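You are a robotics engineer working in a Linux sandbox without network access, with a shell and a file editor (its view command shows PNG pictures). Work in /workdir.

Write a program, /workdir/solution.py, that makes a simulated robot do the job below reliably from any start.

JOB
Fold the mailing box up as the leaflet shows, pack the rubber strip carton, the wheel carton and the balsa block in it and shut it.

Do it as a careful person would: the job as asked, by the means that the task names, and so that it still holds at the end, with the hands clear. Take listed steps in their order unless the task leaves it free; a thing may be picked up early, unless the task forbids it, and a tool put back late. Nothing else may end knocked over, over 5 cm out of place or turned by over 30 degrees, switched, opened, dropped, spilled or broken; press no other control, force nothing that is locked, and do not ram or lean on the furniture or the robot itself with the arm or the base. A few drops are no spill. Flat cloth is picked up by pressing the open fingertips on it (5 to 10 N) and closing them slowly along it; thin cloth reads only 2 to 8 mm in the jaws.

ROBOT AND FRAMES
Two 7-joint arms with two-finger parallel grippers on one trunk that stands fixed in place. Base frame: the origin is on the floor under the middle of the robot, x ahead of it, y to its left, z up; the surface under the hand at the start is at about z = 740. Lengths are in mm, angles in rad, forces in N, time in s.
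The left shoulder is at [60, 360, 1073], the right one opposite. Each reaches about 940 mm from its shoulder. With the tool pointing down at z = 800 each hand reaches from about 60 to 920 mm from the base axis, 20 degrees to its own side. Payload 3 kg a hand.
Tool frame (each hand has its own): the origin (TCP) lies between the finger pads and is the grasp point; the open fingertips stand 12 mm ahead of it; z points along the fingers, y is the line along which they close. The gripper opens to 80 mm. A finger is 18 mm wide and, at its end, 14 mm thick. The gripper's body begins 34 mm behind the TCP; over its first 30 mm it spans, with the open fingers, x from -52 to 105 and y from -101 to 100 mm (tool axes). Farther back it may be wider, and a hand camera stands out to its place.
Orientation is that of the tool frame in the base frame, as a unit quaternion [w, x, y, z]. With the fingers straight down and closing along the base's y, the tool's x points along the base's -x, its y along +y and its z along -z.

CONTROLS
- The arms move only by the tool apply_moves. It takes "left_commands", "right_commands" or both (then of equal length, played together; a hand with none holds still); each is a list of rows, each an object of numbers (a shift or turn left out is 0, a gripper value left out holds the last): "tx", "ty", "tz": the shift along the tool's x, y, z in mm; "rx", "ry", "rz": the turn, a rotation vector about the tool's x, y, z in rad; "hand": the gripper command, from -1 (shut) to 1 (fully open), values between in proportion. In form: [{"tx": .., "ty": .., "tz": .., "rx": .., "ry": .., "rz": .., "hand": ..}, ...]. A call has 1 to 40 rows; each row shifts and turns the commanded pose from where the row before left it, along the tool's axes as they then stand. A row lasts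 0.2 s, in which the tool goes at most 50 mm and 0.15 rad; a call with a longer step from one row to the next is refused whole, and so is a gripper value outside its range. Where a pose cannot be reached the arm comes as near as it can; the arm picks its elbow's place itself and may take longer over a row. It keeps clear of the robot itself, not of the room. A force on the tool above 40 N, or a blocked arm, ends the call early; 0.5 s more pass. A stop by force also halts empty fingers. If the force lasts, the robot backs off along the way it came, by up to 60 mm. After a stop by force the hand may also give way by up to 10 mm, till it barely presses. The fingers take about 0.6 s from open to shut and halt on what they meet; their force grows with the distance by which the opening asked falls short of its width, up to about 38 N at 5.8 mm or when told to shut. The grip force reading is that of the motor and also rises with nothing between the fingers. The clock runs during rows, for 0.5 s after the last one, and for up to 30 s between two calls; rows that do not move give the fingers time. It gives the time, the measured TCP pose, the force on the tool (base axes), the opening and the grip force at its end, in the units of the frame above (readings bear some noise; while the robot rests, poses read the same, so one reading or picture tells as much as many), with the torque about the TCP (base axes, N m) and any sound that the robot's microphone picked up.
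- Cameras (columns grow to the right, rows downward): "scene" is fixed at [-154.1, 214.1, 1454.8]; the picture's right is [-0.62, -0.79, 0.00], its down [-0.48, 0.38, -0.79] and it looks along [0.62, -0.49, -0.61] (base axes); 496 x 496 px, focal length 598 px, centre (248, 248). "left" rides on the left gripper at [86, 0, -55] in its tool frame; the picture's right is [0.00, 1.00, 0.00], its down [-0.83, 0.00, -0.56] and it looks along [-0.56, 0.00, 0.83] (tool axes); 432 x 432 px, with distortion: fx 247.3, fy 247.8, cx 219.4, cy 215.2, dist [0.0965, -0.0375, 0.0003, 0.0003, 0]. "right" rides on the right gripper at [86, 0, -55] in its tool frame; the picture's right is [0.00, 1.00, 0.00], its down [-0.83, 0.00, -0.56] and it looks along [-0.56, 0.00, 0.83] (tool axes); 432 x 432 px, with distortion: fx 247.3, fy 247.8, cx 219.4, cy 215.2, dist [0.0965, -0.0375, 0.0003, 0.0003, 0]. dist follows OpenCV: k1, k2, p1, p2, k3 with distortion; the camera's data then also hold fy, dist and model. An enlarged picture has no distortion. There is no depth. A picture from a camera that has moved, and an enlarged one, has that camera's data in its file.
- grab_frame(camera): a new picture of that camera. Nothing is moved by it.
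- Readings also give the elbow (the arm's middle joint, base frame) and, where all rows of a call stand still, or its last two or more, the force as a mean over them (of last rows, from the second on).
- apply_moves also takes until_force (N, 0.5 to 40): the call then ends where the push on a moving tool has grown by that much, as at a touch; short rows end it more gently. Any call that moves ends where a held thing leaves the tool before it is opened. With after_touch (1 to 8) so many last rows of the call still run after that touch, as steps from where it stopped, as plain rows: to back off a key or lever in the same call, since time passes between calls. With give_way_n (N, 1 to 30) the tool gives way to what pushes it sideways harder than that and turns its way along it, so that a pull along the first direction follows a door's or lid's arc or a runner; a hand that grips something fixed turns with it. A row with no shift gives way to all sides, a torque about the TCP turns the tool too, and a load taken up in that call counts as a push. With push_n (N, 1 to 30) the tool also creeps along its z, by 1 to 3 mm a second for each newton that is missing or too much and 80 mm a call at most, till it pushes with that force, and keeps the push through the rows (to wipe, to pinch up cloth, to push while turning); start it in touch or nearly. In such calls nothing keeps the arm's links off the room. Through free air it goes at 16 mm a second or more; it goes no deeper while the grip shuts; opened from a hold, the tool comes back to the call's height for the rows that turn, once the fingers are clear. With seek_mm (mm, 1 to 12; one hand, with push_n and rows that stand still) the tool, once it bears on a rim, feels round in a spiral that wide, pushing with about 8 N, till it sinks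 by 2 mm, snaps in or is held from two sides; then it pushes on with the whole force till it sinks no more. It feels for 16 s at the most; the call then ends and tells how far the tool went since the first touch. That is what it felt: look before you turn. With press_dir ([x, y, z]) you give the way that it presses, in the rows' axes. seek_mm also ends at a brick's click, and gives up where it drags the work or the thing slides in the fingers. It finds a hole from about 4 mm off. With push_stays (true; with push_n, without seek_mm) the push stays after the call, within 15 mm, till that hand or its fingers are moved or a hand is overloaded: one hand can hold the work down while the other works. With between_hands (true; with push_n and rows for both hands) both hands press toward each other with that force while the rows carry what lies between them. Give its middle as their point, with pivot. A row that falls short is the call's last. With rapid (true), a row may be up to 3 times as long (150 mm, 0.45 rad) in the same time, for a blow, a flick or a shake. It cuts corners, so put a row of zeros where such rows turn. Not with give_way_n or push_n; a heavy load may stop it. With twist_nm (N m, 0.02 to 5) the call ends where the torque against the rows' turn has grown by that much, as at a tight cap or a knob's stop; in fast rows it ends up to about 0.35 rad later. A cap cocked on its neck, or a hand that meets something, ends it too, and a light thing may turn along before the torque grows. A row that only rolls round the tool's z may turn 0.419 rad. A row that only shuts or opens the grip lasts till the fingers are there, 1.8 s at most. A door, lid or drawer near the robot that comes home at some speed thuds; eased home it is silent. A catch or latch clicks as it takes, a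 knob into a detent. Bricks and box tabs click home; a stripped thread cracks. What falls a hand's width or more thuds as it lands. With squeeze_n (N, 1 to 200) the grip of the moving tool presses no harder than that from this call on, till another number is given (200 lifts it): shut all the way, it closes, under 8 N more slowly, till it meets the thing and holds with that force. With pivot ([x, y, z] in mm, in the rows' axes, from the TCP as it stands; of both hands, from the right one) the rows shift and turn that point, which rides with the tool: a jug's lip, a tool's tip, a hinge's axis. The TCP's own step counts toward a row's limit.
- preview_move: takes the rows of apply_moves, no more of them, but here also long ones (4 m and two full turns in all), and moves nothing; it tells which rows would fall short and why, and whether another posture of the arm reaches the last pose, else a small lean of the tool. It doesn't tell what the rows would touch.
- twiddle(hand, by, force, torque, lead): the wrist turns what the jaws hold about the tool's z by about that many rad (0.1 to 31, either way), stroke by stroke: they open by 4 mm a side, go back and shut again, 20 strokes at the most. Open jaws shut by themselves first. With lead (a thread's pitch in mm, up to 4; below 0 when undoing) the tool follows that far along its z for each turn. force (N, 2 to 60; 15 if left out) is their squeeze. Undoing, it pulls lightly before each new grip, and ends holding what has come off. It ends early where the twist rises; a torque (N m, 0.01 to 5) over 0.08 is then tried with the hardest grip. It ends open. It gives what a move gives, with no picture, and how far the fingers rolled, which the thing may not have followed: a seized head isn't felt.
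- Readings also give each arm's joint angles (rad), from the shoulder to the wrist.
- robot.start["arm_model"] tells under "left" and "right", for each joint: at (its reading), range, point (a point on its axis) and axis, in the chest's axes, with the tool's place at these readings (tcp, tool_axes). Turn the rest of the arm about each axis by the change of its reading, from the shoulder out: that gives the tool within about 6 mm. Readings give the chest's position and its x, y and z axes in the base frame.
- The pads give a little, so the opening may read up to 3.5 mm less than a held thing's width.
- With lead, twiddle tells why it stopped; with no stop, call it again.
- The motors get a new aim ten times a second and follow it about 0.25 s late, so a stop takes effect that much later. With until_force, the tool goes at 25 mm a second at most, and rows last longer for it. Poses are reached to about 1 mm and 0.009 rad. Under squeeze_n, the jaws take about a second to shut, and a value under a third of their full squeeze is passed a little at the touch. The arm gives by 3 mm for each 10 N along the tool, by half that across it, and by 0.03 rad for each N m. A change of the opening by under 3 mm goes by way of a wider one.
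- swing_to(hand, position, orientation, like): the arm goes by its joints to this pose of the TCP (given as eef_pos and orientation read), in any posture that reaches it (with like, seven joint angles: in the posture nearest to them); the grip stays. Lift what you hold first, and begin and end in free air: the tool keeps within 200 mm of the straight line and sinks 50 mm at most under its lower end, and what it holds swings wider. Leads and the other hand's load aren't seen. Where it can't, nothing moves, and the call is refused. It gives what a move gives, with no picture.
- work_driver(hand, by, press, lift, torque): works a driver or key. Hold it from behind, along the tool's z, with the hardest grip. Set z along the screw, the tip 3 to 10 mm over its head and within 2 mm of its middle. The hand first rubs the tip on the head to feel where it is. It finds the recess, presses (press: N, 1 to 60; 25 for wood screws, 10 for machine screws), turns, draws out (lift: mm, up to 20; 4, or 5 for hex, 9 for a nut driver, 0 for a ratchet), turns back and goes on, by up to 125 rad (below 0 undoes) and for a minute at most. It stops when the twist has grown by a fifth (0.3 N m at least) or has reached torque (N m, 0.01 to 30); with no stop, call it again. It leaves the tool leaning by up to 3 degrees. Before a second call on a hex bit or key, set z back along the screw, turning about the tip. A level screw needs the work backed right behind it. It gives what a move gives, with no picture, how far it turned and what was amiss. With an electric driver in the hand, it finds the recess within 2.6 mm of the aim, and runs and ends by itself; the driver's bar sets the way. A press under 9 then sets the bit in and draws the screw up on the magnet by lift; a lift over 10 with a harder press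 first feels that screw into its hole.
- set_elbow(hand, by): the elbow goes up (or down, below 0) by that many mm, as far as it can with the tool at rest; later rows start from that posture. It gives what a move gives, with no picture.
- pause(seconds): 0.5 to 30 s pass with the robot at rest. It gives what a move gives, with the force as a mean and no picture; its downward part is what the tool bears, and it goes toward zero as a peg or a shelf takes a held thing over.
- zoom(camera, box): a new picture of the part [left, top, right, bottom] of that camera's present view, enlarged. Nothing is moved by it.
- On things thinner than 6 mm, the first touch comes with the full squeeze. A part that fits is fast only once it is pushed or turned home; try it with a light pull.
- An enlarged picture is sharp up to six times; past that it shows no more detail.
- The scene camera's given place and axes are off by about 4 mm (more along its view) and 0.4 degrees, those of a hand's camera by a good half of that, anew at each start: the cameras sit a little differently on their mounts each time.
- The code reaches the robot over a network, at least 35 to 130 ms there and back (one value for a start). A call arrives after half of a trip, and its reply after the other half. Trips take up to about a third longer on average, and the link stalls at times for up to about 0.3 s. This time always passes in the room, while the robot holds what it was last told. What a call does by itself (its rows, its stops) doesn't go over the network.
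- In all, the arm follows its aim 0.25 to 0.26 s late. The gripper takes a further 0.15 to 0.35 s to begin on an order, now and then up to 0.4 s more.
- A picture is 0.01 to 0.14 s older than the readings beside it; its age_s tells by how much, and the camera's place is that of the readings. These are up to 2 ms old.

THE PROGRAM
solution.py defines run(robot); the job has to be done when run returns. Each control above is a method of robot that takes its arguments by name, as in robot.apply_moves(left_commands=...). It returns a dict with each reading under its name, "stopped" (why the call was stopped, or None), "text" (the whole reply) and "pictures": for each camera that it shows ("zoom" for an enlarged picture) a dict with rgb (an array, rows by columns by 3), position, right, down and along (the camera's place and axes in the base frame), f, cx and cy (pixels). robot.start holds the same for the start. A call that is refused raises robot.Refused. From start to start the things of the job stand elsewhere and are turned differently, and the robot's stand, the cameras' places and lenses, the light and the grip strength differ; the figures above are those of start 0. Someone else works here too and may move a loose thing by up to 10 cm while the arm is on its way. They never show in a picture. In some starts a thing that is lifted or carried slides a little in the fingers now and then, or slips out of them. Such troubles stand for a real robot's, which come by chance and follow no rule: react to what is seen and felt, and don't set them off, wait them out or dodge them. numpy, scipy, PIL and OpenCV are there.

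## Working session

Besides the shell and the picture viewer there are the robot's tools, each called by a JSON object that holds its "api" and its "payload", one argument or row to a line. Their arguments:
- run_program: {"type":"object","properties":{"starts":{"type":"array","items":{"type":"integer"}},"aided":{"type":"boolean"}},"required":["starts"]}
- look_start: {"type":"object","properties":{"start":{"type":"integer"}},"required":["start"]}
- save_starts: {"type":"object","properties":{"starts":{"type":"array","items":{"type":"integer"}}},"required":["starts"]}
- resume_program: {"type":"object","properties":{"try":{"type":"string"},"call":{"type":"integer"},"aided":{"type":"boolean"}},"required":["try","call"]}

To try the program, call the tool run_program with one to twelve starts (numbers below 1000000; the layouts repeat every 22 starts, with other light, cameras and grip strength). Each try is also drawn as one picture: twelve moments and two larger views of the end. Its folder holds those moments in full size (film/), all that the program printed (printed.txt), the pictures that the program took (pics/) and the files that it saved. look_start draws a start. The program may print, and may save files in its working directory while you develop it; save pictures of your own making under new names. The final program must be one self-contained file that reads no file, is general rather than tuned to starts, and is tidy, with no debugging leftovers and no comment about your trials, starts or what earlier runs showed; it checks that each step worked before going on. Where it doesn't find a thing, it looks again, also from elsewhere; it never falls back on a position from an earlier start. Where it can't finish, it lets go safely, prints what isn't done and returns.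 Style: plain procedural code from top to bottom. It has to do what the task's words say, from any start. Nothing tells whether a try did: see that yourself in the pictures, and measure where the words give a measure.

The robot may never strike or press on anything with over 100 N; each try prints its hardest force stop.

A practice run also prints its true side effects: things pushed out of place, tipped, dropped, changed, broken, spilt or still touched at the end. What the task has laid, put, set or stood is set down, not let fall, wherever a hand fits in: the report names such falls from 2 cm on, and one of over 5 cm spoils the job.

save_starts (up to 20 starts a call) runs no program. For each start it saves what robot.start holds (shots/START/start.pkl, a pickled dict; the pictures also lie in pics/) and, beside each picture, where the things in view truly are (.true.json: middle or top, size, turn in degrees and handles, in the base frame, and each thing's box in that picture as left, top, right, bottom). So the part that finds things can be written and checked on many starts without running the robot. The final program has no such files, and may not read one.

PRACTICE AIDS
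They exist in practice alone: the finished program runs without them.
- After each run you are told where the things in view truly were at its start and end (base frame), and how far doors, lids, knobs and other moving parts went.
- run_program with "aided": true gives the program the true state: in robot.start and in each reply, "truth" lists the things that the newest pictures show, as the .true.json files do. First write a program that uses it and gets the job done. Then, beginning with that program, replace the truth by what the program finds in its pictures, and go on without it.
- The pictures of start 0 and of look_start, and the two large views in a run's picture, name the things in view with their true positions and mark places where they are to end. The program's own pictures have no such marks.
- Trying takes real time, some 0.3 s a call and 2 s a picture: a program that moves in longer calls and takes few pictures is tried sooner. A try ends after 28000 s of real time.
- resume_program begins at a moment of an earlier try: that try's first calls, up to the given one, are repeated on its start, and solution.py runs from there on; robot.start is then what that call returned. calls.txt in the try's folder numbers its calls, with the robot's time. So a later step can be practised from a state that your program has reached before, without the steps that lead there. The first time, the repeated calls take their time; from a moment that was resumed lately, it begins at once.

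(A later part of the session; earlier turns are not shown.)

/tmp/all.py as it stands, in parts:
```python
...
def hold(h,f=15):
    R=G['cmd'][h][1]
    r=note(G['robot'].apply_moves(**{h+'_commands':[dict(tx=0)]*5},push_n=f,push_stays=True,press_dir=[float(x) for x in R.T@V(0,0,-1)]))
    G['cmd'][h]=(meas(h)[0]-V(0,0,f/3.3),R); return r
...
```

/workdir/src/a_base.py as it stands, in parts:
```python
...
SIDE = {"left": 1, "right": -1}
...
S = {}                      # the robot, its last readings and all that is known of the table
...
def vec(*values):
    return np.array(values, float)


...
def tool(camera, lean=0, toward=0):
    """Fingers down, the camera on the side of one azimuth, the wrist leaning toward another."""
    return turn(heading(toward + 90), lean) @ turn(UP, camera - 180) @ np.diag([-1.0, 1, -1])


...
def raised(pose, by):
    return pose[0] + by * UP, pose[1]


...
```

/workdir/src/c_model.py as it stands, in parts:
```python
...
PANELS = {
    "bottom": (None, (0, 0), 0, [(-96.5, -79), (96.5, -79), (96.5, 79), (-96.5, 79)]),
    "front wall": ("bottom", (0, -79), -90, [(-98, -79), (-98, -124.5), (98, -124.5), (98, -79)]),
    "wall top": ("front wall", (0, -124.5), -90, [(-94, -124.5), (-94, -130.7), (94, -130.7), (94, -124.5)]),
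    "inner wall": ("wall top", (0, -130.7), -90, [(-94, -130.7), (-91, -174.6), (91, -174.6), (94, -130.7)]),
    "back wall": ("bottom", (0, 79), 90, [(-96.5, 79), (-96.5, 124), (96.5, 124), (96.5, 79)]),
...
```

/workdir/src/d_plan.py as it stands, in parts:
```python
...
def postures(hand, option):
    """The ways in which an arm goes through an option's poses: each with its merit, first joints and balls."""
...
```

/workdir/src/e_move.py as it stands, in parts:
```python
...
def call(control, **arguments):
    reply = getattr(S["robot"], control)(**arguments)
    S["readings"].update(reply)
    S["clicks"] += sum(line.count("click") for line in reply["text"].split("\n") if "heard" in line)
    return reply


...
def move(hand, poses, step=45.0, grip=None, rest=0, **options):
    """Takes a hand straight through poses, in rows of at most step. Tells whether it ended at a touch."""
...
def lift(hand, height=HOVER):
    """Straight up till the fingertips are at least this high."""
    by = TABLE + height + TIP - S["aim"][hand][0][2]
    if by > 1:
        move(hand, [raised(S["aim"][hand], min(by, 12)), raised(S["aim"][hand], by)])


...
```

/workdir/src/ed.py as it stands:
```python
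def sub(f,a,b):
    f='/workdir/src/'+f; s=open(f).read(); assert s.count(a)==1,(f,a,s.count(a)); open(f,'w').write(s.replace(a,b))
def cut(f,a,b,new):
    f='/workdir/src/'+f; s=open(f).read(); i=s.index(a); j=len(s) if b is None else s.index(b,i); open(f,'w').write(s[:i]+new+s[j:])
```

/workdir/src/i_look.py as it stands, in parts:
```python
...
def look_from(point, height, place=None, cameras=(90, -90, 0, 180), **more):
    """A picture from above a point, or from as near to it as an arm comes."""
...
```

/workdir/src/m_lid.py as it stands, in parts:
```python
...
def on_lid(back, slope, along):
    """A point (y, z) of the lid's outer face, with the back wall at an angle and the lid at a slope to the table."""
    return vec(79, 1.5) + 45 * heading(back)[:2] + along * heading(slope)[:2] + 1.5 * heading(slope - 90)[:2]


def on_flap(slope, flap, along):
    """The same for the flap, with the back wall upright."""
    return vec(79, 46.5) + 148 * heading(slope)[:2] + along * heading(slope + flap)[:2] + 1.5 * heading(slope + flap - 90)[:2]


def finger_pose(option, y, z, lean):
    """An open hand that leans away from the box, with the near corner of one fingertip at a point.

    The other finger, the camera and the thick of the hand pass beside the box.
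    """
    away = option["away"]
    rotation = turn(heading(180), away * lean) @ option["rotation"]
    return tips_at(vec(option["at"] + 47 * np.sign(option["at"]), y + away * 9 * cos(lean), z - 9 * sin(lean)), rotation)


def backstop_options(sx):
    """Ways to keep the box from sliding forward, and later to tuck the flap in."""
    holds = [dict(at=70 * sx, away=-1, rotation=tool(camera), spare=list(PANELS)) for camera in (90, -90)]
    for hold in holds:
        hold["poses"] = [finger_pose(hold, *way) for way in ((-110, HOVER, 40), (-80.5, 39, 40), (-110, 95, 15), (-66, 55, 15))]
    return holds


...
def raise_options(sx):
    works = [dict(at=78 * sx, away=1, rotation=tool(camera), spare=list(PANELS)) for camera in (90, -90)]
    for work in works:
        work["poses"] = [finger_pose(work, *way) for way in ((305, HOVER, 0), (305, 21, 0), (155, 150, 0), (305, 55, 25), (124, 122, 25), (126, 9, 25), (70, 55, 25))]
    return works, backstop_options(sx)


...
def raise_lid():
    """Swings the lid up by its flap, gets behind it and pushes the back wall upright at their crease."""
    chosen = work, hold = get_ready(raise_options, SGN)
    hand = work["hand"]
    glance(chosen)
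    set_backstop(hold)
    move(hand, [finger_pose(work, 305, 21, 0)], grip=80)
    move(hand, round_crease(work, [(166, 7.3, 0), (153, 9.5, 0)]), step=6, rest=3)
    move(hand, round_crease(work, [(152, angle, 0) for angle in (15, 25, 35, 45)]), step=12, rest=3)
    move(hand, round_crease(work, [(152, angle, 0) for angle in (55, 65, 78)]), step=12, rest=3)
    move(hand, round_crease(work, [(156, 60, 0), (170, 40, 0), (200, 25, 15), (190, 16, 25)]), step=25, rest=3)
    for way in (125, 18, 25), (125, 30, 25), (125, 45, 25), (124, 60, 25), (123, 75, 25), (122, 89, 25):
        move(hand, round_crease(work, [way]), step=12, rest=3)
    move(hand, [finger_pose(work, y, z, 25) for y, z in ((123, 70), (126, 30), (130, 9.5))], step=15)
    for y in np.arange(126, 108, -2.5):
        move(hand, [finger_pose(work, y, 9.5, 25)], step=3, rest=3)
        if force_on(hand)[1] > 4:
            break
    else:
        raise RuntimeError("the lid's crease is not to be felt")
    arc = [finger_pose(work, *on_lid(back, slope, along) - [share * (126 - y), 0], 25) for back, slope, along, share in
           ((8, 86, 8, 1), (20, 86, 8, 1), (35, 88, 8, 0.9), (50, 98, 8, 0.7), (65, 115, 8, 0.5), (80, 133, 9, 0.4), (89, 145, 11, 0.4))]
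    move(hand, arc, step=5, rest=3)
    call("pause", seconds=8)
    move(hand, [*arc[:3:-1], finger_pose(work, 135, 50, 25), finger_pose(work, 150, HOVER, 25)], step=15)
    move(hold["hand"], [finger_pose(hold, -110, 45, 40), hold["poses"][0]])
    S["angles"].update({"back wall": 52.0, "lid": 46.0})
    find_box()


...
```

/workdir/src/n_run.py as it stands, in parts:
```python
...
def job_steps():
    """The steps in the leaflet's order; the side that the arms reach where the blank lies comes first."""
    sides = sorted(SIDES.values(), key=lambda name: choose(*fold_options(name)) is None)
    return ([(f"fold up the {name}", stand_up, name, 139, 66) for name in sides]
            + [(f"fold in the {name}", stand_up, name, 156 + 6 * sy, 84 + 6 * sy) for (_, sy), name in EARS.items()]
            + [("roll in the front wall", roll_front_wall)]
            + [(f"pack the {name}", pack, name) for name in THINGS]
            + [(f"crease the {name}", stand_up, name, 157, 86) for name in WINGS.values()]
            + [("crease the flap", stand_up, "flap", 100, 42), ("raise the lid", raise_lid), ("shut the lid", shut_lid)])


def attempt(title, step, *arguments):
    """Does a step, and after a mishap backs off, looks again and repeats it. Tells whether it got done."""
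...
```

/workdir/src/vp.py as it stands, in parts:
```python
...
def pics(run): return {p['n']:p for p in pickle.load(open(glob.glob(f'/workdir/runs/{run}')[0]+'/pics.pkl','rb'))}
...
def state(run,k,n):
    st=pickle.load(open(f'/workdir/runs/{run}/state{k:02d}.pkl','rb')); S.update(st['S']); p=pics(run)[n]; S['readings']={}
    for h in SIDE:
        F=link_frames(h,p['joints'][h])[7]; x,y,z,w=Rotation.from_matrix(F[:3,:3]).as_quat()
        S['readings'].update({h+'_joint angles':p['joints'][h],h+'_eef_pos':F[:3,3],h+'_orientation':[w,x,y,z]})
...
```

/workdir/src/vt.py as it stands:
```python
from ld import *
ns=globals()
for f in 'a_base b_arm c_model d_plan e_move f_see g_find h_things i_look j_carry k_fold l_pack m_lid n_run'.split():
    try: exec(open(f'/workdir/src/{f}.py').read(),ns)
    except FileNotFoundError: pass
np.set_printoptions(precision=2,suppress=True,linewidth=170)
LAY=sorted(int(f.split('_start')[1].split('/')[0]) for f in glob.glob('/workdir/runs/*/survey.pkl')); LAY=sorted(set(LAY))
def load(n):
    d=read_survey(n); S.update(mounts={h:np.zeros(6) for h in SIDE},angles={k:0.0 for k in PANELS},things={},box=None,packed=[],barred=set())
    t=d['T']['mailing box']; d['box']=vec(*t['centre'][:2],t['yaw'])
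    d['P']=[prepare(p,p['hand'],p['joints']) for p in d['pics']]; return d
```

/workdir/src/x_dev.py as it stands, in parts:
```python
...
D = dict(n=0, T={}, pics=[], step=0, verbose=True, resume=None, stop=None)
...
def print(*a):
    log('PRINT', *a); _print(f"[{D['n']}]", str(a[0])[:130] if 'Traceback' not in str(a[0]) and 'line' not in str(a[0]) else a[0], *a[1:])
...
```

```bash
cd /workdir/src; python3 - <<'P'
import pickle
st=pickle.load(open('../runs/050_start13/state13.pkl','rb'))
for k,v in st['T'].items(): print(k,v)
P
cat ../runs/054_start13/printed.txt; ls /workdir/pics | head
```

```text
mailing box {'name': 'mailing box', 'centre': [601.0, 64.0, 742.0], 'size': [193.0, 158.0, 3.0], 'yaw': 41.0, 'tilt': 0, 'foot_top_z': [740.0, 743.0]}
rubber strip carton {'name': 'rubber strip carton', 'centre': [548.0, 62.0, 757.0], 'size': [70.0, 45.0, 28.0], 'yaw': -132.0, 'tilt': 0, 'foot_top_z': [743.0, 771.0]}
mailing box inside {'name': 'mailing box inside', 'top': [600.0, 65.0, 743.0], 'size': [166.0, 121.0], 'yaw': 41.0}
wheel carton {'name': 'wheel carton', 'centre': [607.0, 115.0, 756.0], 'size': [55.0, 45.0, 26.0], 'yaw': 34.0, 'tilt': 0, 'foot_top_z': [743.0, 769.0]}
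balsa block {'name': 'balsa block', 'centre': [615.0, 49.0, 756.0], 'size': [75.0, 35.0, 25.0], 'yaw': 42.0, 'tilt': 0, 'foot_top_z': [743.0, 768.0]}
box leaflet {'name': 'box leaflet', 'centre': [759.0, 470.0, 873.0], 'size': [420.0, 193.0, 265.0], 'yaw': -50.0, 'tilt': 0, 'foot_top_z': [740.0, 1005.0]}
mailing box right side {'name': 'mailing box right side', 'centre': [673.0, 127.0, 764.0], 'moves': 'turns', 'axis': [0.66, -0.75, 0.0], 'pivot': [673.0, 127.0, 742.0], 'now': 90.0, 'shut_open': [90.0, 0.0]}
mailing box right front ear {'name': 'mailing box right front ear', 'centre': [702.0, 51.0, 764.0], 'handles': [[685.0, 36.0, 760.0]], 'moves': 'turns', 'axis': [0.0, 0.0, -1.0], 'pivot': [723.0, 70.0, 765.0], 'now': 89.6, 'shut_open': [90.0, 0.0]}
mailing box right back ear {'name': 'mailing box right back ear', 'centre': [604.0, 168.0, 764.0], 'handles': [[589.0, 156.0, 760.0]], 'moves': 'turns', 'axis': [0.0, 0.0, 1.0], 'pivot': [624.0, 184.0, 765.0], 'now': 87.9, 'shut_open': [90.0, 0.0]}
mailing box front wall {'name': 'mailing box front wall', 'centre': [653.0, 4.0, 764.0], 'moves': 'turns', 'axis': [-0.75, -0.66, 0.0], 'pivot': [653.0, 4.0, 741.0], 'now': 89.4, 'shut_open': [90.0, 0.0]}
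mailing box back wall {'name': 'mailing box back wall', 'centre': [534.0, 141.0, 742.0], 'moves': 'turns', 'axis': [0.75, 0.66, 0.0], 'pivot': [549.0, 123.0, 742.0], 'now': -0.0, 'shut_open': [90.0, 0.0]}
mailing box wall top {'name': 'mailing box wall top', 'centre': [651.0, 6.0, 787.0], 'moves': 'turns', 'axis': [-0.75, -0.66, 0.0], 'pivot': [653.0, 4.0, 786.0], 'now': 83.0, 'shut_open': [90.0, 0.0]}
mailing box inner wall {'name': 'mailing box inner wall', 'centre': [648.0, 9.0, 765.0], 'handles': [[648.0, 10.0, 751.0]], 'moves': 'turns', 'axis': [-0.75, -0.66, 0.0], 'pivot': [648.0, 9.0, 787.0], 'now': 96.0, 'shut_open': [90.0, 0.0]}
mailing box right lid wing {'name': 'mailing box right lid wing', 'centre': [537.0, 275.0, 759.0], 'handles': [[530.0, 282.0, 770.0]], 'moves': 'turns', 'axis': [0.66, -0.75, 0.0], 'pivot': [540.0, 274.0, 741.0], 'now': 94.5, 'shut_open': [90.0, 0.0]}
mailing box lid {'name': 'mailing box lid', 'centre': [471.0, 213.0, 741.0], 'moves': 'turns', 'axis': [0.75, 0.66, 0.0], 'pivot': [519.0, 157.0, 741.0], 'now': 0.0, 'shut_open': [90.0, 0.0]}
mailing box left side {'name': 'mailing box left side', 'centre': [528.0, 0.0, 764.0], 'moves': 'turns', 'axis': [-0.66, 0.75, 0.0], 'pivot': [528.0, 0.0, 742.0], 'now': 89.8, 'shut_open': [90.0, 0.0]}
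mailing box left front ear {'name': 'mailing box left front ear', 'centre': [599.0, -38.0, 764.0], 'handles': [[616.0, -24.0, 755.0]], 'moves': 'turns', 'axis': [0.0, 0.0, 1.0], 'pivot': [577.0, -57.0, 765.0], 'now': 89.6, 'shut_open': [90.0, 0.0]}
mailing box left back ear {'name': 'mailing box left back ear', 'centre': [498.0, 74.0, 764.0], 'handles': [[512.0, 86.0, 755.0]], 'moves': 'turns', 'axis': [0.0, 0.0, -1.0], 'pivot': [478.0, 57.0, 765.0], 'now': 90.7, 'shut_open': [90.0, 0.0]}
mailing box left lid wing {'name': 'mailing box left lid wing', 'centre': [398.0, 154.0, 759.0], 'handles': [[391.0, 161.0, 770.0]], 'moves': 'turns', 'axis': [-0.66, 0.75, 0.0], 'pivot': [401.0, 153.0, 741.0], 'now': 86.1, 'shut_open': [90.0, 0.0]}
mailing box lid flap {'name': 'mailing box lid flap', 'centre': [410.0, 283.0, 742.0], 'handles': [[403.0, 291.0, 742.0]], 'moves': 'turns', 'axis': [0.75, 0.66, 0.0], 'pivot': [422.0, 269.0, 741.0], 'now': 0.3, 'shut_open': [90.0, 0.0]}
tail fin {'name': 'tail fin', 'centre': [444.0, 676.0, 770.0], 'size': [3.0, 35.0, 51.0], 'yaw': -45.0, 'tilt': 2, 'foot_top_z': [745.0, 796.0]}
wing strut {'name': 'wing strut', 'centre': [415.0, 698.0, 775.0], 'size': [3.0, 23.0, 60.0], 'yaw': -45.0, 'tilt': 0, 'foot_top_z': [745.0, 805.0]}
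propeller unit {'name': 'propeller unit', 'centre': [326.0, 609.0, 771.0], 'size': [96.0, 48.0, 22.0], 'yaw': -45.0, 'tilt': 0, 'foot_top_z': [760.0, 782.0]}
thumb nut {'name': 'thumb nut', 'centre': [391.0, 634.0, 751.0], 'size': [20.0, 20.0, 13.0], 'yaw': 135.0, 'tilt': 0, 'foot_top_z': [745.0, 758.0]}
wing pylon {'name': 'wing pylon', 'centre': [351.0, 674.0, 756.0], 'size': [12.0, 34.0, 22.0], 'yaw': -45.0, 'tilt': 0, 'foot_top_z': [745.0, 767.0]}
fuselage {'name': 'fuselage', 'centre': [278.0, 773.0, 797.0], 'size': [70.0, 193.0, 101.0], 'yaw': -45.0, 'tilt': 0, 'foot_top_z': [747.0, 848.0]}
polishing cloth {'name': 'polishing cloth', 'centre': [887.0, -189.0, 754.0], 'corners': [[756.0, -217.0, 755.0], [844.0, -274.0, 744.0], [1013.0, -142.0, 756.0], [866.0, -86.0, 741.0]], 'top_z': 784.0, 'own_corners': [[756.0, -217.0, 755.0], [836.0, -259.0, 741.0], [983.0, -123.0, 741.0], [866.0, -86.0, 741.0]], 'lies_open': 0.38}
grey sock {'name': 'grey sock', 'centre': [1139.0, -15.0, 749.0], 'corners': [[1018.0, -57.0, 750.0], [1282.0, 36.0, 750.0], [1242.0, 76.0, 752.0], [994.0, -17.0, 750.0]], 'top_z': 757.0, 'own_corners': [[993.0, -21.0, 750.0], [1151.0, -80.0, 750.0], [1282.0, 36.0, 750.0], [1242.0, 76.0, 752.0]], 'lies_open': 1.0, 'neck': [1111.0, -19.0, 746.0]}
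wooden tray {'name': 'wooden tray', 'centre': [1167.0, -28.0, 755.0], 'size': [370.0, 330.0, 30.0], 'yaw': -45.0, 'tilt': 0, 'foot_top_z': [740.0, 770.0]}
t 877.5 LS90 RS90 LF90 RF90 LB88 RB89 FW89 WT83 IW96 BW52 LID56 LW88 RW94 FL100
```

```bash
cd /workdir/src; cat > /tmp/t.py <<'P'
import sys; sys.argv=['x']
exec(open('/workdir/src/vp.py').read())
A=pics('050_start13'); n=max(k for k in A if k<=342); state('050_start13',13,n); print(S['box'],S['angles'])
for sx in (1,-1):
    W,H=raise_options(sx)
    for kind,O in (('work',W),('hold',H)):
        for o in O:
            print(sx,kind,np.round(o['rotation'][:2,0]),{h:len(postures(h,o)) for h in SIDE},{h:[len(postures(h,dict(o,poses=[p]))) for p in o['poses']] for h in SIDE})
P
python3 /tmp/t.py
```

```text
[601.07  63.53  41.06] {'bottom': 0.0, 'front wall': 89.0, 'wall top': 87.0, 'inner wall': 94.0, 'back wall': 0.0, 'lid': 0.0, 'flap': 0.0, 'left side': 89.0, 'left wing': np.float64(89.0), 'left front ear': 89.0, 'left back ear': np.float64(92.0), 'right side': 89.0, 'right wing': np.float64(93.0), 'right front ear': 89.0, 'right back ear': np.float64(91.0)}
1 work [-0.  1.] {'left': 2, 'right': 0} {'left': [4, 3, 4, 2, 4, 3, 3], 'right': [0, 0, 0, 0, 0, 0, 0]}
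1 work [ 0. -1.] {'left': 1, 'right': 0} {'left': [3, 3, 4, 2, 3, 3, 3], 'right': [0, 0, 0, 0, 0, 0, 0]}
1 hold [-0.  1.] {'left': 0, 'right': 0} {'left': [0, 0, 0, 4], 'right': [0, 0, 0, 0]}
1 hold [ 0. -1.] {'left': 0, 'right': 0} {'left': [0, 0, 0, 4], 'right': [0, 0, 0, 0]}
-1 work [-0.  1.] {'left': 0, 'right': 0} {'left': [0, 3, 4, 1, 4, 3, 4], 'right': [1, 2, 0, 3, 0, 2, 0]}
-1 work [ 0. -1.] {'left': 0, 'right': 4} {'left': [0, 3, 4, 1, 4, 4, 4], 'right': [4, 4, 4, 4, 4, 4, 4]}
-1 hold [-0.  1.] {'left': 0, 'right': 4} {'left': [0, 0, 4, 4], 'right': [4, 4, 4, 4]}
-1 hold [ 0. -1.] {'left': 0, 'right': 4} {'left': [0, 0, 4, 4], 'right': [4, 4, 4, 4]}
```

```bash
cd /workdir/src; cp m_lid.py /tmp/m_lid_span.py; python3 - <<'P'
from ed import *
sub('m_lid.py','''vec(option["at"] + 47 * np.sign(option["at"]), y''','''vec(option["at"], y''')
sub('m_lid.py','at=70 * sx','at=25 * sx')
sub('m_lid.py','at=78 * sx','at=125 * sx')
cut('m_lid.py','    call("pause", seconds=8)',None,'''    S["angles"].update({"back wall": 89.0, "lid": 55.0})
    other = hold["hand"]
    for slope, along in (150, 25), (155, 32), (160, 35):
        move(hand, [finger_pose(work, *on_lid(90, slope, along), 25)], step=5, rest=3)
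    move(other, [finger_pose(hold, -110, 42, 40), finger_pose(hold, -116, 90, 15), finger_pose(hold, *on_flap(160, 40, 26), 15)], step=20, rest=3)
    for flap in (60, 75, 90, 102):
        move(other, [finger_pose(hold, *on_flap(160, flap, 26), 15)], step=4, rest=3)
    move(other, [finger_pose(hold, *on_flap(164, 102, 26), 15)], step=4, rest=3)
    move(other, [finger_pose(hold, *on_flap(168, 102, 26), 15)], step=4, rest=3)
    move(hand, [finger_pose(work, *on_lid(90, 171, 35), 25)], step=4, rest=3)
    move(other, [finger_pose(hold, -78, 57, 15)], step=3, rest=3)
    move(other, [finger_pose(hold, -110, 60, 30), finger_pose(hold, -100, 39, 40)], step=20, rest=3)
    for slope, along in (175, 40), (180, 50), (183, 60):
        move(hand, [finger_pose(work, *on_lid(90, slope, along), 25)], step=3, rest=3)
    call("pause", seconds=10)
    for by in (3, 3, 6, 20):
        move(hand, [raised(S["aim"][hand], by)], step=5, rest=2)
    call("pause", seconds=10)
    lift(other)
    lift(hand, 200)
    call("pause", seconds=10)
    look_from(vec(0, 0), 400)
''')
sub('n_run.py',', ("shut the lid", shut_lid)','')
P
cat > /tmp/x2.py <<'P'

def experiment():
    S['barred']=set()
    steps = [s for s in job_steps() if s[0] not in D['done']]
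    while len(steps)>1 and attempt(*steps[0]): steps.pop(0)
    try: steps[0][1](*steps[0][2:])
    except RuntimeError as e: print(e)
P
python3 /tmp/t.py; ./mkd ../runs/050_start13/state13.pkl /tmp/x2.py 'SGN=1'
```

```text
[601.07  63.53  41.06] {'bottom': 0.0, 'front wall': 89.0, 'wall top': 87.0, 'inner wall': 94.0, 'back wall': 0.0, 'lid': 0.0, 'flap': 0.0, 'left side': 89.0, 'left wing': np.float64(89.0), 'left front ear': 89.0, 'left back ear': np.float64(92.0), 'right side': 89.0, 'right wing': np.float64(93.0), 'right front ear': 89.0, 'right back ear': np.float64(91.0)}
1 work [-0.  1.] {'left': 2, 'right': 0} {'left': [4, 3, 4, 2, 4, 3, 3], 'right': [0, 0, 0, 0, 0, 0, 0]}
1 work [ 0. -1.] {'left': 1, 'right': 0} {'left': [3, 3, 4, 2, 3, 3, 3], 'right': [0, 0, 0, 0, 0, 0, 0]}
1 hold [-0.  1.] {'left': 0, 'right': 4} {'left': [0, 0, 4, 4], 'right': [4, 4, 4, 4]}
1 hold [ 0. -1.] {'left': 0, 'right': 4} {'left': [0, 0, 4, 4], 'right': [4, 4, 4, 4]}
-1 work [-0.  1.] {'left': 0, 'right': 0} {'left': [0, 3, 4, 1, 4, 3, 4], 'right': [1, 2, 0, 3, 0, 2, 0]}
-1 work [ 0. -1.] {'left': 0, 'right': 4} {'left': [0, 3, 4, 1, 4, 4, 4], 'right': [4, 4, 4, 4, 4, 4, 4]}
-1 hold [-0.  1.] {'left': 0, 'right': 4} {'left': [0, 0, 4, 4], 'right': [4, 4, 4, 4]}
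-1 hold [ 0. -1.] {'left': 0, 'right': 4} {'left': [0, 0, 4, 4], 'right': [4, 4, 4, 4]}
resume at call 342 after crease the right wing
```

{"api": "resume_program", "payload": {
  "try": "050_start13",
  "call": 342,
  "aided": true
}}

```text
start 13: the program ran to its end; ended at 892 s after 76 calls; force stops 0; side effects: none; picture: runs/055_start13/film.png
truly, at the start (base frame, mm): mailing box middle [544.0, 217.0, 741.0], turned 75.0 degrees; rubber strip carton middle [865.0, 116.0, 754.0], turned 153.0 degrees; mailing box inside top [543.0, 217.0, 743.0], turned 75.0 degrees; wheel carton middle [782.0, 15.0, 753.0], turned 27.0 degrees; balsa block middle [706.0, -98.0, 752.0], turned 28.0 degrees; box leaflet middle [759.0, 470.0, 873.0], turned -50.0 degrees; mailing box right side middle [575.0, 332.0, 741.0], turned to 0.0 degrees (shut 90.0, open 0.0); mailing box right front ear middle [676.0, 305.0, 741.0], turned to -0.0 degrees (shut 90.0, open 0.0); mailing box right back ear middle [477.0, 358.0, 741.0], turned to 0.0 degrees (shut 90.0, open 0.0); mailing box front wall middle [643.0, 191.0, 741.0], turned to -0.0 degrees (shut 90.0, open 0.0); mailing box back wall middle [446.0, 243.0, 741.0], turned to -0.0 degrees (shut 90.0, open 0.0); mailing box wall top middle [668.0, 184.0, 741.0], turned to -0.0 degrees (shut 90.0, open 0.0); mailing box inner wall middle [692.0, 178.0, 741.0], turned to 0.0 degrees (shut 90.0, open 0.0); mailing box right lid wing middle [378.0, 374.0, 741.0], turned to 0.0 degrees (shut 90.0, open 0.0); mailing box lid middle [353.0, 268.0, 741.0], turned to -0.0 degrees (shut 90.0, open 0.0); mailing box left side middle [514.0, 102.0, 741.0], turned to 0.0 degrees (shut 90.0, open 0.0)
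truly, at the end (base frame, mm): mailing box middle [610.0, 17.0, 741.0], turned 22.0 degrees; rubber strip carton middle [559.0, 33.0, 757.0], turned -151.0 degrees; mailing box inside top [609.0, 19.0, 743.0], turned 22.0 degrees; wheel carton middle [632.0, 65.0, 756.0], turned 15.0 degrees; balsa block middle [618.0, -1.0, 755.0], turned 23.0 degrees; mailing box lid flap middle [578.0, 96.0, 933.0], turned to 55.7 degrees (shut 90.0, open 0.0); mailing box lid middle [570.0, 114.0, 850.0], turned to 43.5 degrees (shut 90.0, open 0.0); mailing box left lid wing middle [491.0, 63.0, 852.0], turned to 86.1 degrees (shut 90.0, open 0.0); mailing box right lid wing middle [661.0, 132.0, 852.0], turned to 94.1 degrees (shut 90.0, open 0.0); mailing box back wall middle [574.0, 104.0, 759.0], turned to 49.5 degrees (shut 90.0, open 0.0); mailing box left back ear middle [516.0, 59.0, 764.0], turned to 93.0 degrees (shut 90.0, open 0.0); mailing box right back ear middle [648.0, 113.0, 764.0], turned to 92.8 degrees (shut 90.0, open 0.0); mailing box left side middle [520.0, -19.0, 764.0], turned to 89.5 degrees (shut 90.0, open 0.0); mailing box wall top middle [639.0, -53.0, 787.0], turned to 83.3 degrees (shut 90.0, open 0.0); mailing box right side middle [699.0, 54.0, 764.0], turned to 89.7 degrees (shut 90.0, open 0.0); mailing box inner wall middle [637.0, -50.0, 765.0], turned to 95.8 degrees (shut 90.0, open 0.0)
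truly, parts that move: mailing box right side turns from 90 (shut) to 0 (open) degrees: 0 at the start, 0 to 90.1 on the way, 89.7 at the end; mailing box right front ear turns from 90 (shut) to 0 (open) degrees: -0 at the start, -0 to -0 on the way, -0 at the end; mailing box right back ear turns from 90 (shut) to 0 (open) degrees: 0 at the start, 0 to 111 on the way, 92.8 at the end; mailing box front wall turns from 90 (shut) to 0 (open) degrees: -0 at the start, -0 to 90.7 on the way, 89.4 at the end; mailing box back wall turns from 90 (shut) to 0 (open) degrees: -0 at the start, -0.2 to 91.5 on the way, 49.5 at the end; mailing box wall top turns from 90 (shut) to 0 (open) degrees: -0 at the start, -0 to 83.3 on the way, 83.3 at the end; mailing box inner wall turns from 90 (shut) to 0 (open) degrees: 0 at the start, 0 to 96 on the way, 95.8 at the end; mailing box right lid wing turns from 90 (shut) to 0 (open) degrees: 0 at the start, 0 to 158.3 on the way, 94.1 at the end
t 891.8 LS90 RS90 LF90 RF90 LB93 RB93 FW89 WT83 IW96 BW50 LID44 LW86 RW94 FL56
```

```bash
cd /workdir/src; ./lg 055_start13 355 460
```

```text
355 l [58 323 0] F [0 2 0] w 0 | o [-8 -2 24] | LS90 RS90 LF90 RF90 LB91 RB88 FW89 WT83 IW96 LW86 RW94 | [2 0] yaw 0
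356 l [59 321 2] F [2 7 -1] w 0 | o [-8 -2 24] | FL2 | [1 0] yaw 0
357 l [61 316 16] F [6 9 -1] w 0 | o [-5 -4 24] | FL24 | [0 -2] yaw -1
358 l [58 328 5] F [0 0 1] w 0 | o [-6 -3 22] | FL12 | [0 -2] yaw -1
359 l [58 319 2] F [0 0 0] w 0 | o [-5 -3 23] | | [0 -2] yaw -1
360 l [58 287 28] F [0 5 3] w 0 | o [-4 -4 22] | FL84 | [0 -2] yaw -1
361 l [58 282 29] F [-1 4 4] w 0 | o [-5 -4 22] | FL93 | [0 -2] yaw -1
362 l [58 282 29] F [0 4 3] w 0 | o [-4 -2 22] | | [0 -2] yaw -1
363 l [58 313 14] F [0 0 0] w 0 | o [-4 -4 23] | FL54 | [0 -2] yaw -1
364 l [58 312 131] F [0 0 0] w 0 | o [-4 -3 21] | | [0 -2] yaw -1
365 r [-59 184 130] F [0 0 -1] w 20 | o [0 1 0] | | [-1 -1] yaw -1
365 go l- r-
368 fit True (94, 98) moved [0.2 -1.5 -1.] [-0.4 0.1] yaw -0.0
368 angle flap 57.0 score 0.16 | LS90 RS90 LF90 RF90 LB91 RB88 FW89 WT83 IW96 LW86 RW94 FL54
368 done crease the flap cpu 2 LS90 RS90 LF90 RF90 LB91 RB88 FW89 WT83 IW96 LW86 RW94 FL54 [-0.4 0.1] yaw -0.0
368 go l90@125 r90@25
372 fit True (85, 126) moved [-0.2 -0.1 -0.1] [-0.2 0.] yaw 0.1
373 r [26 -99 33] F [0 0 1] w 80 | o [-1 0 0] | | [0 0] yaw 0
374 r [25 -88 33] F [0 -1 0] w 80 | o [0 0 0] | | [0 0] yaw 0
375 l [125 314 22] F [-1 0 0] w 80 | o [-1 0 1] | | [0 1] yaw 0
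376 l [126 285 27] F [0 2 2] w 80 | o [0 -2 -1] | FL84 | [-1 -1] yaw 0
377 l [126 242 109] F [0 4 1] w 80 | o [0 -3 0] | FW90 LID18 FL96 | [-1 -2] yaw 0
378 l [125 165 150] F [0 2 1] w 80 | o [0 -3 0] | LID62 | [-2 -2] yaw 0
379 l [125 315 50] F [0 1 -1] w 80 | o [0 0 0] | FW89 LID25 FL56 | [-1 1] yaw 0
380 l [125 251 36] F [-1 0 0] w 80 | o [0 -1 0] | LID28 FL59 | [-2 0] yaw 0
381 l [125 240 59] F [0 1 -1] w 80 | o [0 0 -1] | LID34 FL56 | [-1 1] yaw 0
382 l [125 220 85] F [0 0 -1] w 80 | o [0 1 0] | LID43 | [-1 1] yaw 0
383 l [125 194 105] F [0 0 0] w 80 | o [0 0 0] | BW8 LID53 | [-1 1] yaw 0
384 l [124 164 116] F [0 1 -1] w 80 | o [-1 0 0] | BW11 LID61 | [-1 1] yaw 0 z 2 tilt 1
385 l [125 134 119] F [-1 1 -1] w 80 | o [0 -1 0] | BW12 LID76 | [0 1] yaw -1 z 2 tilt 1
386 l [125 138 5] F [0 0 0] w 80 | o [0 0 -1] | BW4 LID69 | [-2 0] yaw 0
387 l [125 134 6] F [-1 1 -1] w 80 | o [0 -1 0] | LID70 | [-2 -1] yaw 0
388 l [126 132 6] F [0 3 0] w 80 | o [0 -3 0] | FW90 BW6 | [-2 -2] yaw 0
389 l [126 130 6] F [1 6 0] w 80 | o [-1 -4 0] | | [-2 -4] yaw 0
390 l [126 78 51] F [0 4 2] w 80 | o [-1 -3 -2] | RB90 BW91 LID40 FL58 | [-2 -2] yaw -1
391 l [127 68 56] F [2 9 1] w 80 | o [-1 -10 -2] | RB93 FW91 | [-2 -6] yaw -1
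392 l [127 63 57] F [2 14 2] w 79 | o [-3 -14 -1] | LF91 RB107 LID39 | [-2 -9] yaw -2
393 l [127 61 57] F [2 18 4] w 80 | o [-3 -16 -1] | RB111 BW92 | [-1 -11] yaw -2
394 r [25 -94 87] F [0 0 0] w 80 | o [0 1 0] | LF90 RB93 FW89 BW57 LID46 FL56 | [-16 -40] yaw -11
395 r [24 -89 79] F [1 -1 0] w 80 | o [0 0 0] | | [-16 -40] yaw -11
396 r [25 -85 74] F [0 0 0] w 80 | o [1 -1 0] | BW56 | [-16 -40] yaw -11
397 r [25 -80 70] F [0 0 0] w 80 | o [0 0 0] | | [-16 -40] yaw -11
398 r [25 -74 69] F [0 0 0] w 80 | o [0 0 0] | | [-16 -40] yaw -11
399 r [25 -76 59] F [0 0 0] w 80 | o [-1 1 0] | | [-16 -40] yaw -11
400 r [25 -76 49] F [0 1 0] w 80 | o [0 1 0] | LB93 | [-17 -41] yaw -11
401 l [125 52 50] F [0 1 1] w 80 | o [0 0 0] | | [-18 -42] yaw -12
402 r [25 -87 54] F [0 0 0] w 80 | o [0 0 0] | BW55 | [-18 -42] yaw -12
403 r [26 -115 52] F [-2 -10 33] w 80 | o [0 1 1] | LF91 FW91 BW54 LID45 | [-19 -43] yaw -12
404 l [124 48 49] F [0 2 3] w 80 | o [-1 -10 33] | BW57 LID52 | [-19 -43] yaw -12
405 l [123 38 49] F [-5 6 9] w 80 | o [0 -10 34] | RB98 BW64 LID62 | [-18 -42] yaw -12
406 l [123 28 51] F [-6 10 21] w 80 | o [0 -10 32] | RB93 BW78 LID45 FL72 | [-18 -42] yaw -13
407 l [125 28 50] F [-1 9 19] w 80 | o [1 -10 33] | | [-17 -42] yaw -14
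408 l [125 28 51] F [-1 7 14] w 80 | o [0 -10 33] | LID44 | [-17 -42] yaw -14
409 l [125 28 51] F [0 6 9] w 80 | o [-2 -9 33] | | [-17 -42] yaw -14
410 l [125 28 53] F [0 4 1] w 80 | o [-2 -9 33] | BW80 LID40 FL64 | [-17 -42] yaw -14
411 l [125 27 72] F [1 1 -1] w 80 | o [-1 -9 34] | BW71 LID46 FL56 | [-17 -42] yaw -14
412 l [125 26 73] F [0 1 0] w 80 | o [-1 -7 33] | LID47 | [-17 -41] yaw -14
413 r [24 -106 132] F [0 0 0] w 80 | o [0 1 0] | LF90 FW89 BW68 LID50 | [-19 -39] yaw -17
414 l [124 26 200] F [1 0 0] w 80 | o [0 -1 0] | BW50 LID44 | [-21 -40] yaw -18
415 l [125 26 200] F [0 -1 0] w 80 | o [0 0 1] | | [-21 -40] yaw -18
415 go l- r-
```

```bash
cd /workdir/src; cat > /tmp/x2.py <<'P'

def experiment():
    S['barred']=set()
    attempt("crease again", stand_up, "left wing", 165, 86)
    try: raise_lid()
    except RuntimeError as e: print(e)
P
ls ../runs/055_start13; ./mkd ../runs/055_start13/state14.pkl /tmp/x2.py 'SGN=1'
```

```text
calls.txt
film
film.png
log.txt
pics
pics.pkl
printed.txt
solution.py
state14.pkl
resume at call 368 after crease the flap
```

{"api": "resume_program", "payload": {
  "try": "055_start13",
  "call": 368,
  "aided": true
}}

```text
start 13: the program ran to its end; ended at 942 s after 74 calls; force stops 0; side effects: none; picture: runs/056_start13/film.png
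truly, at the start (base frame, mm): mailing box middle [544.0, 217.0, 741.0], turned 75.0 degrees; rubber strip carton middle [865.0, 116.0, 754.0], turned 153.0 degrees; mailing box inside top [543.0, 217.0, 743.0], turned 75.0 degrees; wheel carton middle [782.0, 15.0, 753.0], turned 27.0 degrees; balsa block middle [706.0, -98.0, 752.0], turned 28.0 degrees; box leaflet middle [759.0, 470.0, 873.0], turned -50.0 degrees; mailing box right side middle [575.0, 332.0, 741.0], turned to 0.0 degrees (shut 90.0, open 0.0); mailing box right front ear middle [676.0, 305.0, 741.0], turned to -0.0 degrees (shut 90.0, open 0.0); mailing box right back ear middle [477.0, 358.0, 741.0], turned to 0.0 degrees (shut 90.0, open 0.0); mailing box front wall middle [643.0, 191.0, 741.0], turned to -0.0 degrees (shut 90.0, open 0.0); mailing box back wall middle [446.0, 243.0, 741.0], turned to -0.0 degrees (shut 90.0, open 0.0); mailing box wall top middle [668.0, 184.0, 741.0], turned to -0.0 degrees (shut 90.0, open 0.0); mailing box inner wall middle [692.0, 178.0, 741.0], turned to 0.0 degrees (shut 90.0, open 0.0); mailing box right lid wing middle [378.0, 374.0, 741.0], turned to 0.0 degrees (shut 90.0, open 0.0); mailing box lid middle [353.0, 268.0, 741.0], turned to -0.0 degrees (shut 90.0, open 0.0); mailing box left side middle [514.0, 102.0, 741.0], turned to 0.0 degrees (shut 90.0, open 0.0)
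truly, at the end (base frame, mm): mailing box middle [608.0, 13.0, 741.0], turned 21.0 degrees; rubber strip carton middle [558.0, 30.0, 757.0], turned -152.0 degrees; mailing box inside top [608.0, 15.0, 743.0], turned 21.0 degrees; wheel carton middle [632.0, 60.0, 756.0], turned 14.0 degrees; balsa block middle [616.0, -6.0, 755.0], turned 22.0 degrees; mailing box lid flap middle [576.0, 96.0, 934.0], turned to 55.1 degrees (shut 90.0, open 0.0); mailing box lid middle [570.0, 112.0, 850.0], turned to 42.2 degrees (shut 90.0, open 0.0); mailing box left lid wing middle [493.0, 64.0, 852.0], turned to 97.6 degrees (shut 90.0, open 0.0); mailing box right lid wing middle [662.0, 130.0, 852.0], turned to 88.8 degrees (shut 90.0, open 0.0); mailing box back wall middle [575.0, 101.0, 759.0], turned to 49.4 degrees (shut 90.0, open 0.0); mailing box left back ear middle [515.0, 57.0, 764.0], turned to 93.0 degrees (shut 90.0, open 0.0); mailing box right back ear middle [648.0, 108.0, 764.0], turned to 92.9 degrees (shut 90.0, open 0.0); mailing box left side middle [518.0, -22.0, 764.0], turned to 89.4 degrees (shut 90.0, open 0.0); mailing box wall top middle [636.0, -58.0, 787.0], turned to 83.2 degrees (shut 90.0, open 0.0); mailing box right side middle [699.0, 48.0, 764.0], turned to 89.6 degrees (shut 90.0, open 0.0); mailing box inner wall middle [634.0, -54.0, 765.0], turned to 95.8 degrees (shut 90.0, open 0.0)
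truly, parts that move: mailing box right side turns from 90 (shut) to 0 (open) degrees: 0 at the start, 0 to 90 on the way, 89.6 at the end; mailing box right front ear turns from 90 (shut) to 0 (open) degrees: -0 at the start, -0 to 89.6 on the way, 89.6 at the end; mailing box right back ear turns from 90 (shut) to 0 (open) degrees: 0 at the start, 0 to 111.5 on the way, 92.9 at the end; mailing box front wall turns from 90 (shut) to 0 (open) degrees: -0 at the start, -0 to 90.7 on the way, 89.4 at the end; mailing box back wall turns from 90 (shut) to 0 (open) degrees: -0 at the start, -0.1 to 91.5 on the way, 49.4 at the end; mailing box wall top turns from 90 (shut) to 0 (open) degrees: -0 at the start, -0 to 83.2 on the way, 83.2 at the end; mailing box inner wall turns from 90 (shut) to 0 (open) degrees: 0 at the start, 0 to 96 on the way, 95.8 at the end; mailing box right lid wing turns from 90 (shut) to 0 (open) degrees: 0 at the start, 0 to 94.5 on the way, 88.8 at the end
t 942.4 LS89 RS90 LF90 RF90 LB93 RB93 FW89 WT83 IW96 BW49 LID42 LW98 RW89 FL55
```

```bash
cd /workdir/src; ./lg 056_start13 368 470
```

```text
368 ===== 14 crease again
368 go r-90@181 l90@58,255
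372 fit True (34, 50) moved [-1.1 -0.9 -0.3] [1. 0.1] yaw 0.3
373 l [59 255 6] F [-1 0 0] w 20 | o [-1 0 0] | LS90 RS90 LF90 RF90 LB91 RB88 FW89 WT83 IW96 LW86 RW89 FL54 | [2 0] yaw 0
374 l [58 255 3] F [0 -1 2] w 20 | o [-1 0 0] | | [2 0] yaw 0
375 l [58 255 3] F [-2 2 14] w 20 | o [-1 1 0] | | [2 0] yaw 0
376 l [58 255 2] F [-3 4 27] w 20 | o [0 0 1] | | [2 0] yaw 0
377 r [-155 181 4] F [1 0 1] w 0 | o [-3 4 28] | | [2 0] yaw 0
378 r [-152 181 4] F [1 0 0] w 0 | o [-3 4 27] | | [2 0] yaw 0
379 r [-145 182 0] F [0 0 0] w 0 | o [-3 4 27] | | [2 0] yaw 0
380 r [-142 181 1] F [0 0 -1] w 0 | o [-2 4 27] | | [2 0] yaw 0
381 r [-138 181 1] F [0 0 0] w 0 | o [-3 5 28] | | [2 0] yaw 0
382 r [-133 181 1] F [1 0 1] w 0 | o [-2 4 27] | | [2 0] yaw 0
383 r [-130 181 1] F [1 0 1] w 0 | o [-3 4 28] | | [2 0] yaw 0
384 r [-81 181 14] F [0 -2 4] w 0 | o [-1 2 27] | LW153 | [2 0] yaw 0
385 r [-79 181 10] F [0 -2 4] w 0 | o [0 2 28] | LW163 | [2 0] yaw 0
386 r [-79 181 10] F [1 -1 4] w 0 | o [-2 2 27] | | [2 0] yaw 0
387 r [-115 181 25] F [0 0 0] w 0 | o [-1 1 27] | LW98 | [2 0] yaw 0
388 r [-115 181 130] F [0 -1 0] w 0 | o [0 0 26] | | [2 0] yaw 0
389 l [57 256 130] F [0 1 0] w 20 | o [0 0 0] | | [2 0] yaw 0
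389 go l- r-
392 fit True (73, 84) moved [1.5 0.3 -0.8] [0.4 0.2] yaw 1.0
392 angle left wing 95.0 score 0.11 | LS90 RS90 LF90 RF90 LB91 RB88 FW89 WT83 IW96 LW98 RW89 FL54
392 done crease again cpu 1 LS90 RS90 LF90 RF90 LB91 RB88 FW89 WT83 IW96 LW98 RW89 FL54 [0.4 0.2] yaw 1.0
392 go l90@125 r90@25
396 fit True (82, 127) moved [-0.7 0.5 0.6] [0.7 -0.6] yaw 0.5
397 r [25 -100 33] F [0 1 0] w 80 | o [-1 -1 0] | | [1 -1] yaw 0
398 r [25 -88 33] F [-1 1 0] w 80 | o [-1 0 0] | | [0 0] yaw 0
399 l [125 314 21] F [0 0 1] w 80 | o [0 0 1] | | [0 1] yaw 0
400 l [125 285 27] F [0 2 1] w 80 | o [0 -2 1] | FL84 | [-1 -1] yaw 0
401 l [125 242 110] F [0 3 1] w 80 | o [0 -3 0] | FW90 BW13 LID18 FL95 | [-1 -2] yaw 0
402 l [125 165 151] F [1 1 2] w 80 | o [0 -2 -1] | BW5 LID62 FL94 | [-1 -1] yaw 0
403 l [125 315 49] F [0 0 -1] w 80 | o [0 0 -1] | FW89 LID25 FL56 | [-1 1] yaw 0
404 l [125 251 35] F [0 1 0] w 80 | o [0 -1 0] | LID28 FL59 | [-2 0] yaw 0
405 l [124 240 60] F [0 1 0] w 80 | o [-1 0 0] | BW2 LID34 FL56 | [-1 1] yaw 0
406 l [125 221 86] F [0 0 0] w 80 | o [0 0 0] | BW6 LID42 | [-1 1] yaw 0
407 l [125 193 105] F [1 1 0] w 80 | o [0 -1 0] | BW8 LID52 | [-1 1] yaw 0
408 l [125 164 116] F [1 1 0] w 80 | o [0 -1 0] | BW12 LID61 | [-2 0] yaw 0 z 2 tilt 1
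409 l [125 134 120] F [0 2 0] w 80 | o [0 -1 0] | LID77 | [-2 0] yaw 0
410 l [125 138 6] F [0 0 0] w 80 | o [0 0 0] | BW6 LID66 FL55 | [-3 0] yaw 0
411 l [124 134 6] F [0 1 0] w 80 | o [0 -3 -1] | LID68 | [-4 0] yaw 0
412 l [125 132 6] F [0 3 0] w 80 | o [0 -2 0] | FW90 | [-4 -1] yaw 0
413 l [124 131 5] F [1 5 0] w 80 | o [-1 -5 1] | BW7 | [-3 -2] yaw 0
414 l [126 79 50] F [0 4 0] w 80 | o [0 -3 0] | RB90 BW91 LID40 FL56 | [-3 -2] yaw 0
415 l [126 69 56] F [1 9 1] w 80 | o [-1 -10 -1] | RB93 FW91 | [-2 -6] yaw -2
416 l [127 64 57] F [3 16 3] w 79 | o [-3 -14 -1] | RB110 LID39 | [-2 -9] yaw -2
417 l [127 60 57] F [2 20 4] w 79 | o [-3 -18 -2] | RB112 BW92 | [-1 -11] yaw -2
418 r [24 -93 87] F [0 1 0] w 80 | o [0 0 0] | RB93 FW89 BW58 LID45 FL55 | [-17 -39] yaw -10
419 r [25 -90 79] F [0 0 1] w 80 | o [1 1 -1] | | [-17 -39] yaw -10
420 r [25 -84 74] F [0 -1 1] w 80 | o [0 0 0] | LB93 | [-17 -39] yaw -10
421 r [25 -79 70] F [0 0 0] w 80 | o [0 0 0] | BW57 | [-17 -39] yaw -10
422 r [25 -74 69] F [0 0 0] w 80 | o [1 0 0] | | [-17 -39] yaw -10
423 r [25 -76 59] F [0 0 -1] w 80 | o [0 0 0] | | [-18 -40] yaw -10
424 r [26 -76 49] F [0 0 1] w 80 | o [0 1 0] | | [-18 -40] yaw -10
425 l [125 53 50] F [0 1 0] w 80 | o [0 0 0] | BW56 | [-19 -42] yaw -12
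426 r [25 -86 54] F [0 0 1] w 80 | o [0 1 0] | | [-19 -42] yaw -12
427 r [26 -115 52] F [-1 -9 33] w 80 | o [0 1 0] | FW91 BW55 LID44 | [-20 -42] yaw -12
428 l [124 47 50] F [-1 2 4] w 80 | o [0 -9 33] | BW59 LID52 | [-19 -42] yaw -12
429 l [123 38 49] F [-4 7 12] w 80 | o [1 -9 33] | BW66 LID60 FL56 | [-19 -42] yaw -12
430 l [123 27 50] F [-2 9 18] w 80 | o [0 -10 33] | BW83 LID38 FL77 | [-18 -42] yaw -12
431 l [125 27 49] F [-1 7 16] w 80 | o [0 -8 32] | | [-17 -41] yaw -12
432 l [125 28 50] F [2 6 12] w 80 | o [-1 -9 32] | | [-17 -41] yaw -12
433 l [125 27 50] F [0 5 7] w 80 | o [-2 -9 33] | BW84 LID36 | [-17 -41] yaw -12
434 l [125 27 53] F [0 2 -1] w 80 | o [-2 -9 33] | BW85 LID34 FL63 | [-17 -41] yaw -12
435 l [125 27 73] F [0 2 0] w 80 | o [-2 -8 34] | BW72 LID45 FL56 | [-17 -41] yaw -12
436 l [125 27 72] F [-1 1 0] w 80 | o [0 -7 34] | LS89 LID46 | [-17 -41] yaw -12
437 r [26 -107 133] F [0 0 0] w 80 | o [0 1 2] | FW89 BW64 LID50 FL55 | [-23 -40] yaw -18
438 l [125 26 200] F [0 1 0] w 80 | o [0 0 0] | BW49 LID42 | [-24 -42] yaw -18
439 l [125 26 200] F [0 0 1] w 80 | o [0 0 0] | | [-24 -42] yaw -18
439 go l- r-
```

```bash
cd /workdir/src; python3 - <<'P'
from ed import *
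sub('m_lid.py','''at=25 * sx, away=-1, rotation=tool(camera), spare=list(PANELS)) for camera in (90, -90)]''','''at=25 * sx, away=-1, rotation=tool(-90), spare=list(PANELS))]''')
P
cat > /tmp/x2.py <<'P'

def experiment():
    S['barred']=set()
    try: raise_lid()
    except RuntimeError as e: print(e)
P
./mkd ../runs/055_start13/state14.pkl /tmp/x2.py 'SGN=1'
```

```text
resume at call 368 after crease the flap
```

{"api": "resume_program", "payload": {
  "try": "055_start13",
  "call": 368,
  "aided": true
}}

```text
start 13: the program ran to its end; ended at 891 s after 50 calls; force stops 0; side effects: none; picture: runs/057_start13/film.png
truly, at the start (base frame, mm): mailing box middle [544.0, 217.0, 741.0], turned 75.0 degrees; rubber strip carton middle [865.0, 116.0, 754.0], turned 153.0 degrees; mailing box inside top [543.0, 217.0, 743.0], turned 75.0 degrees; wheel carton middle [782.0, 15.0, 753.0], turned 27.0 degrees; balsa block middle [706.0, -98.0, 752.0], turned 28.0 degrees; box leaflet middle [759.0, 470.0, 873.0], turned -50.0 degrees; mailing box right side middle [575.0, 332.0, 741.0], turned to 0.0 degrees (shut 90.0, open 0.0); mailing box right front ear middle [676.0, 305.0, 741.0], turned to -0.0 degrees (shut 90.0, open 0.0); mailing box right back ear middle [477.0, 358.0, 741.0], turned to 0.0 degrees (shut 90.0, open 0.0); mailing box front wall middle [643.0, 191.0, 741.0], turned to -0.0 degrees (shut 90.0, open 0.0); mailing box back wall middle [446.0, 243.0, 741.0], turned to -0.0 degrees (shut 90.0, open 0.0); mailing box wall top middle [668.0, 184.0, 741.0], turned to -0.0 degrees (shut 90.0, open 0.0); mailing box inner wall middle [692.0, 178.0, 741.0], turned to 0.0 degrees (shut 90.0, open 0.0); mailing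 box right lid wing middle [378.0, 374.0, 741.0], turned to 0.0 degrees (shut 90.0, open 0.0); mailing box lid middle [353.0, 268.0, 741.0], turned to -0.0 degrees (shut 90.0, open 0.0); mailing box left side middle [514.0, 102.0, 741.0], turned to 0.0 degrees (shut 90.0, open 0.0)
truly, at the end (base frame, mm): mailing box inside top [606.0, 46.0, 743.0], turned 38.0 degrees; mailing box lid middle [602.0, 51.0, 783.0], turned to 95.0 degrees (shut 90.0, open 0.0); mailing box back wall middle [557.0, 108.0, 764.0], turned to 87.5 degrees (shut 90.0, open 0.0); mailing box wall top middle [654.0, -15.0, 787.0], turned to 82.9 degrees (shut 90.0, open 0.0); mailing box right lid wing middle [675.0, 105.0, 766.0], turned to 93.9 degrees (shut 90.0, open 0.0); mailing box left lid wing middle [531.0, -8.0, 766.0], turned to 87.6 degrees (shut 90.0, open 0.0); mailing box right side middle [683.0, 105.0, 764.0], turned to 89.8 degrees (shut 90.0, open 0.0); mailing box left side middle [531.0, -15.0, 764.0], turned to 89.6 degrees (shut 90.0, open 0.0); mailing box inner wall middle [651.0, -12.0, 765.0], turned to 96.1 degrees (shut 90.0, open 0.0); mailing box lid flap middle [649.0, -8.0, 762.0], turned to 84.6 degrees (shut 90.0, open 0.0); mailing box front wall middle [656.0, -17.0, 764.0], turned to 89.4 degrees (shut 90.0, open 0.0)
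truly, parts that move: mailing box right side turns from 90 (shut) to 0 (open) degrees: 0 at the start, 0 to 89.9 on the way, 89.8 at the end; mailing box right front ear turns from 90 (shut) to 0 (open) degrees: -0 at the start, -0 to -0 on the way, -0 at the end; mailing box right back ear turns from 90 (shut) to 0 (open) degrees: 0 at the start, 0 to 93.1 on the way, 91 at the end; mailing box front wall turns from 90 (shut) to 0 (open) degrees: -0 at the start, -0 to 90.5 on the way, 89.4 at the end; mailing box back wall turns from 90 (shut) to 0 (open) degrees: -0 at the start, -0.1 to 90.7 on the way, 87.5 at the end; mailing box wall top turns from 90 (shut) to 0 (open) degrees: -0 at the start, -0 to 83 on the way, 82.9 at the end; mailing box inner wall turns from 90 (shut) to 0 (open) degrees: 0 at the start, 0 to 96.2 on the way, 96.1 at the end; mailing box right lid wing turns from 90 (shut) to 0 (open) degrees: 0 at the start, 0 to 94.4 on the way, 93.9 at the end
t 891.1 LS90 RS90 LF90 RF90 LB91 RB91 FW89 WT83 IW96 BW88 LID95 LW88 RW94 FL85
```

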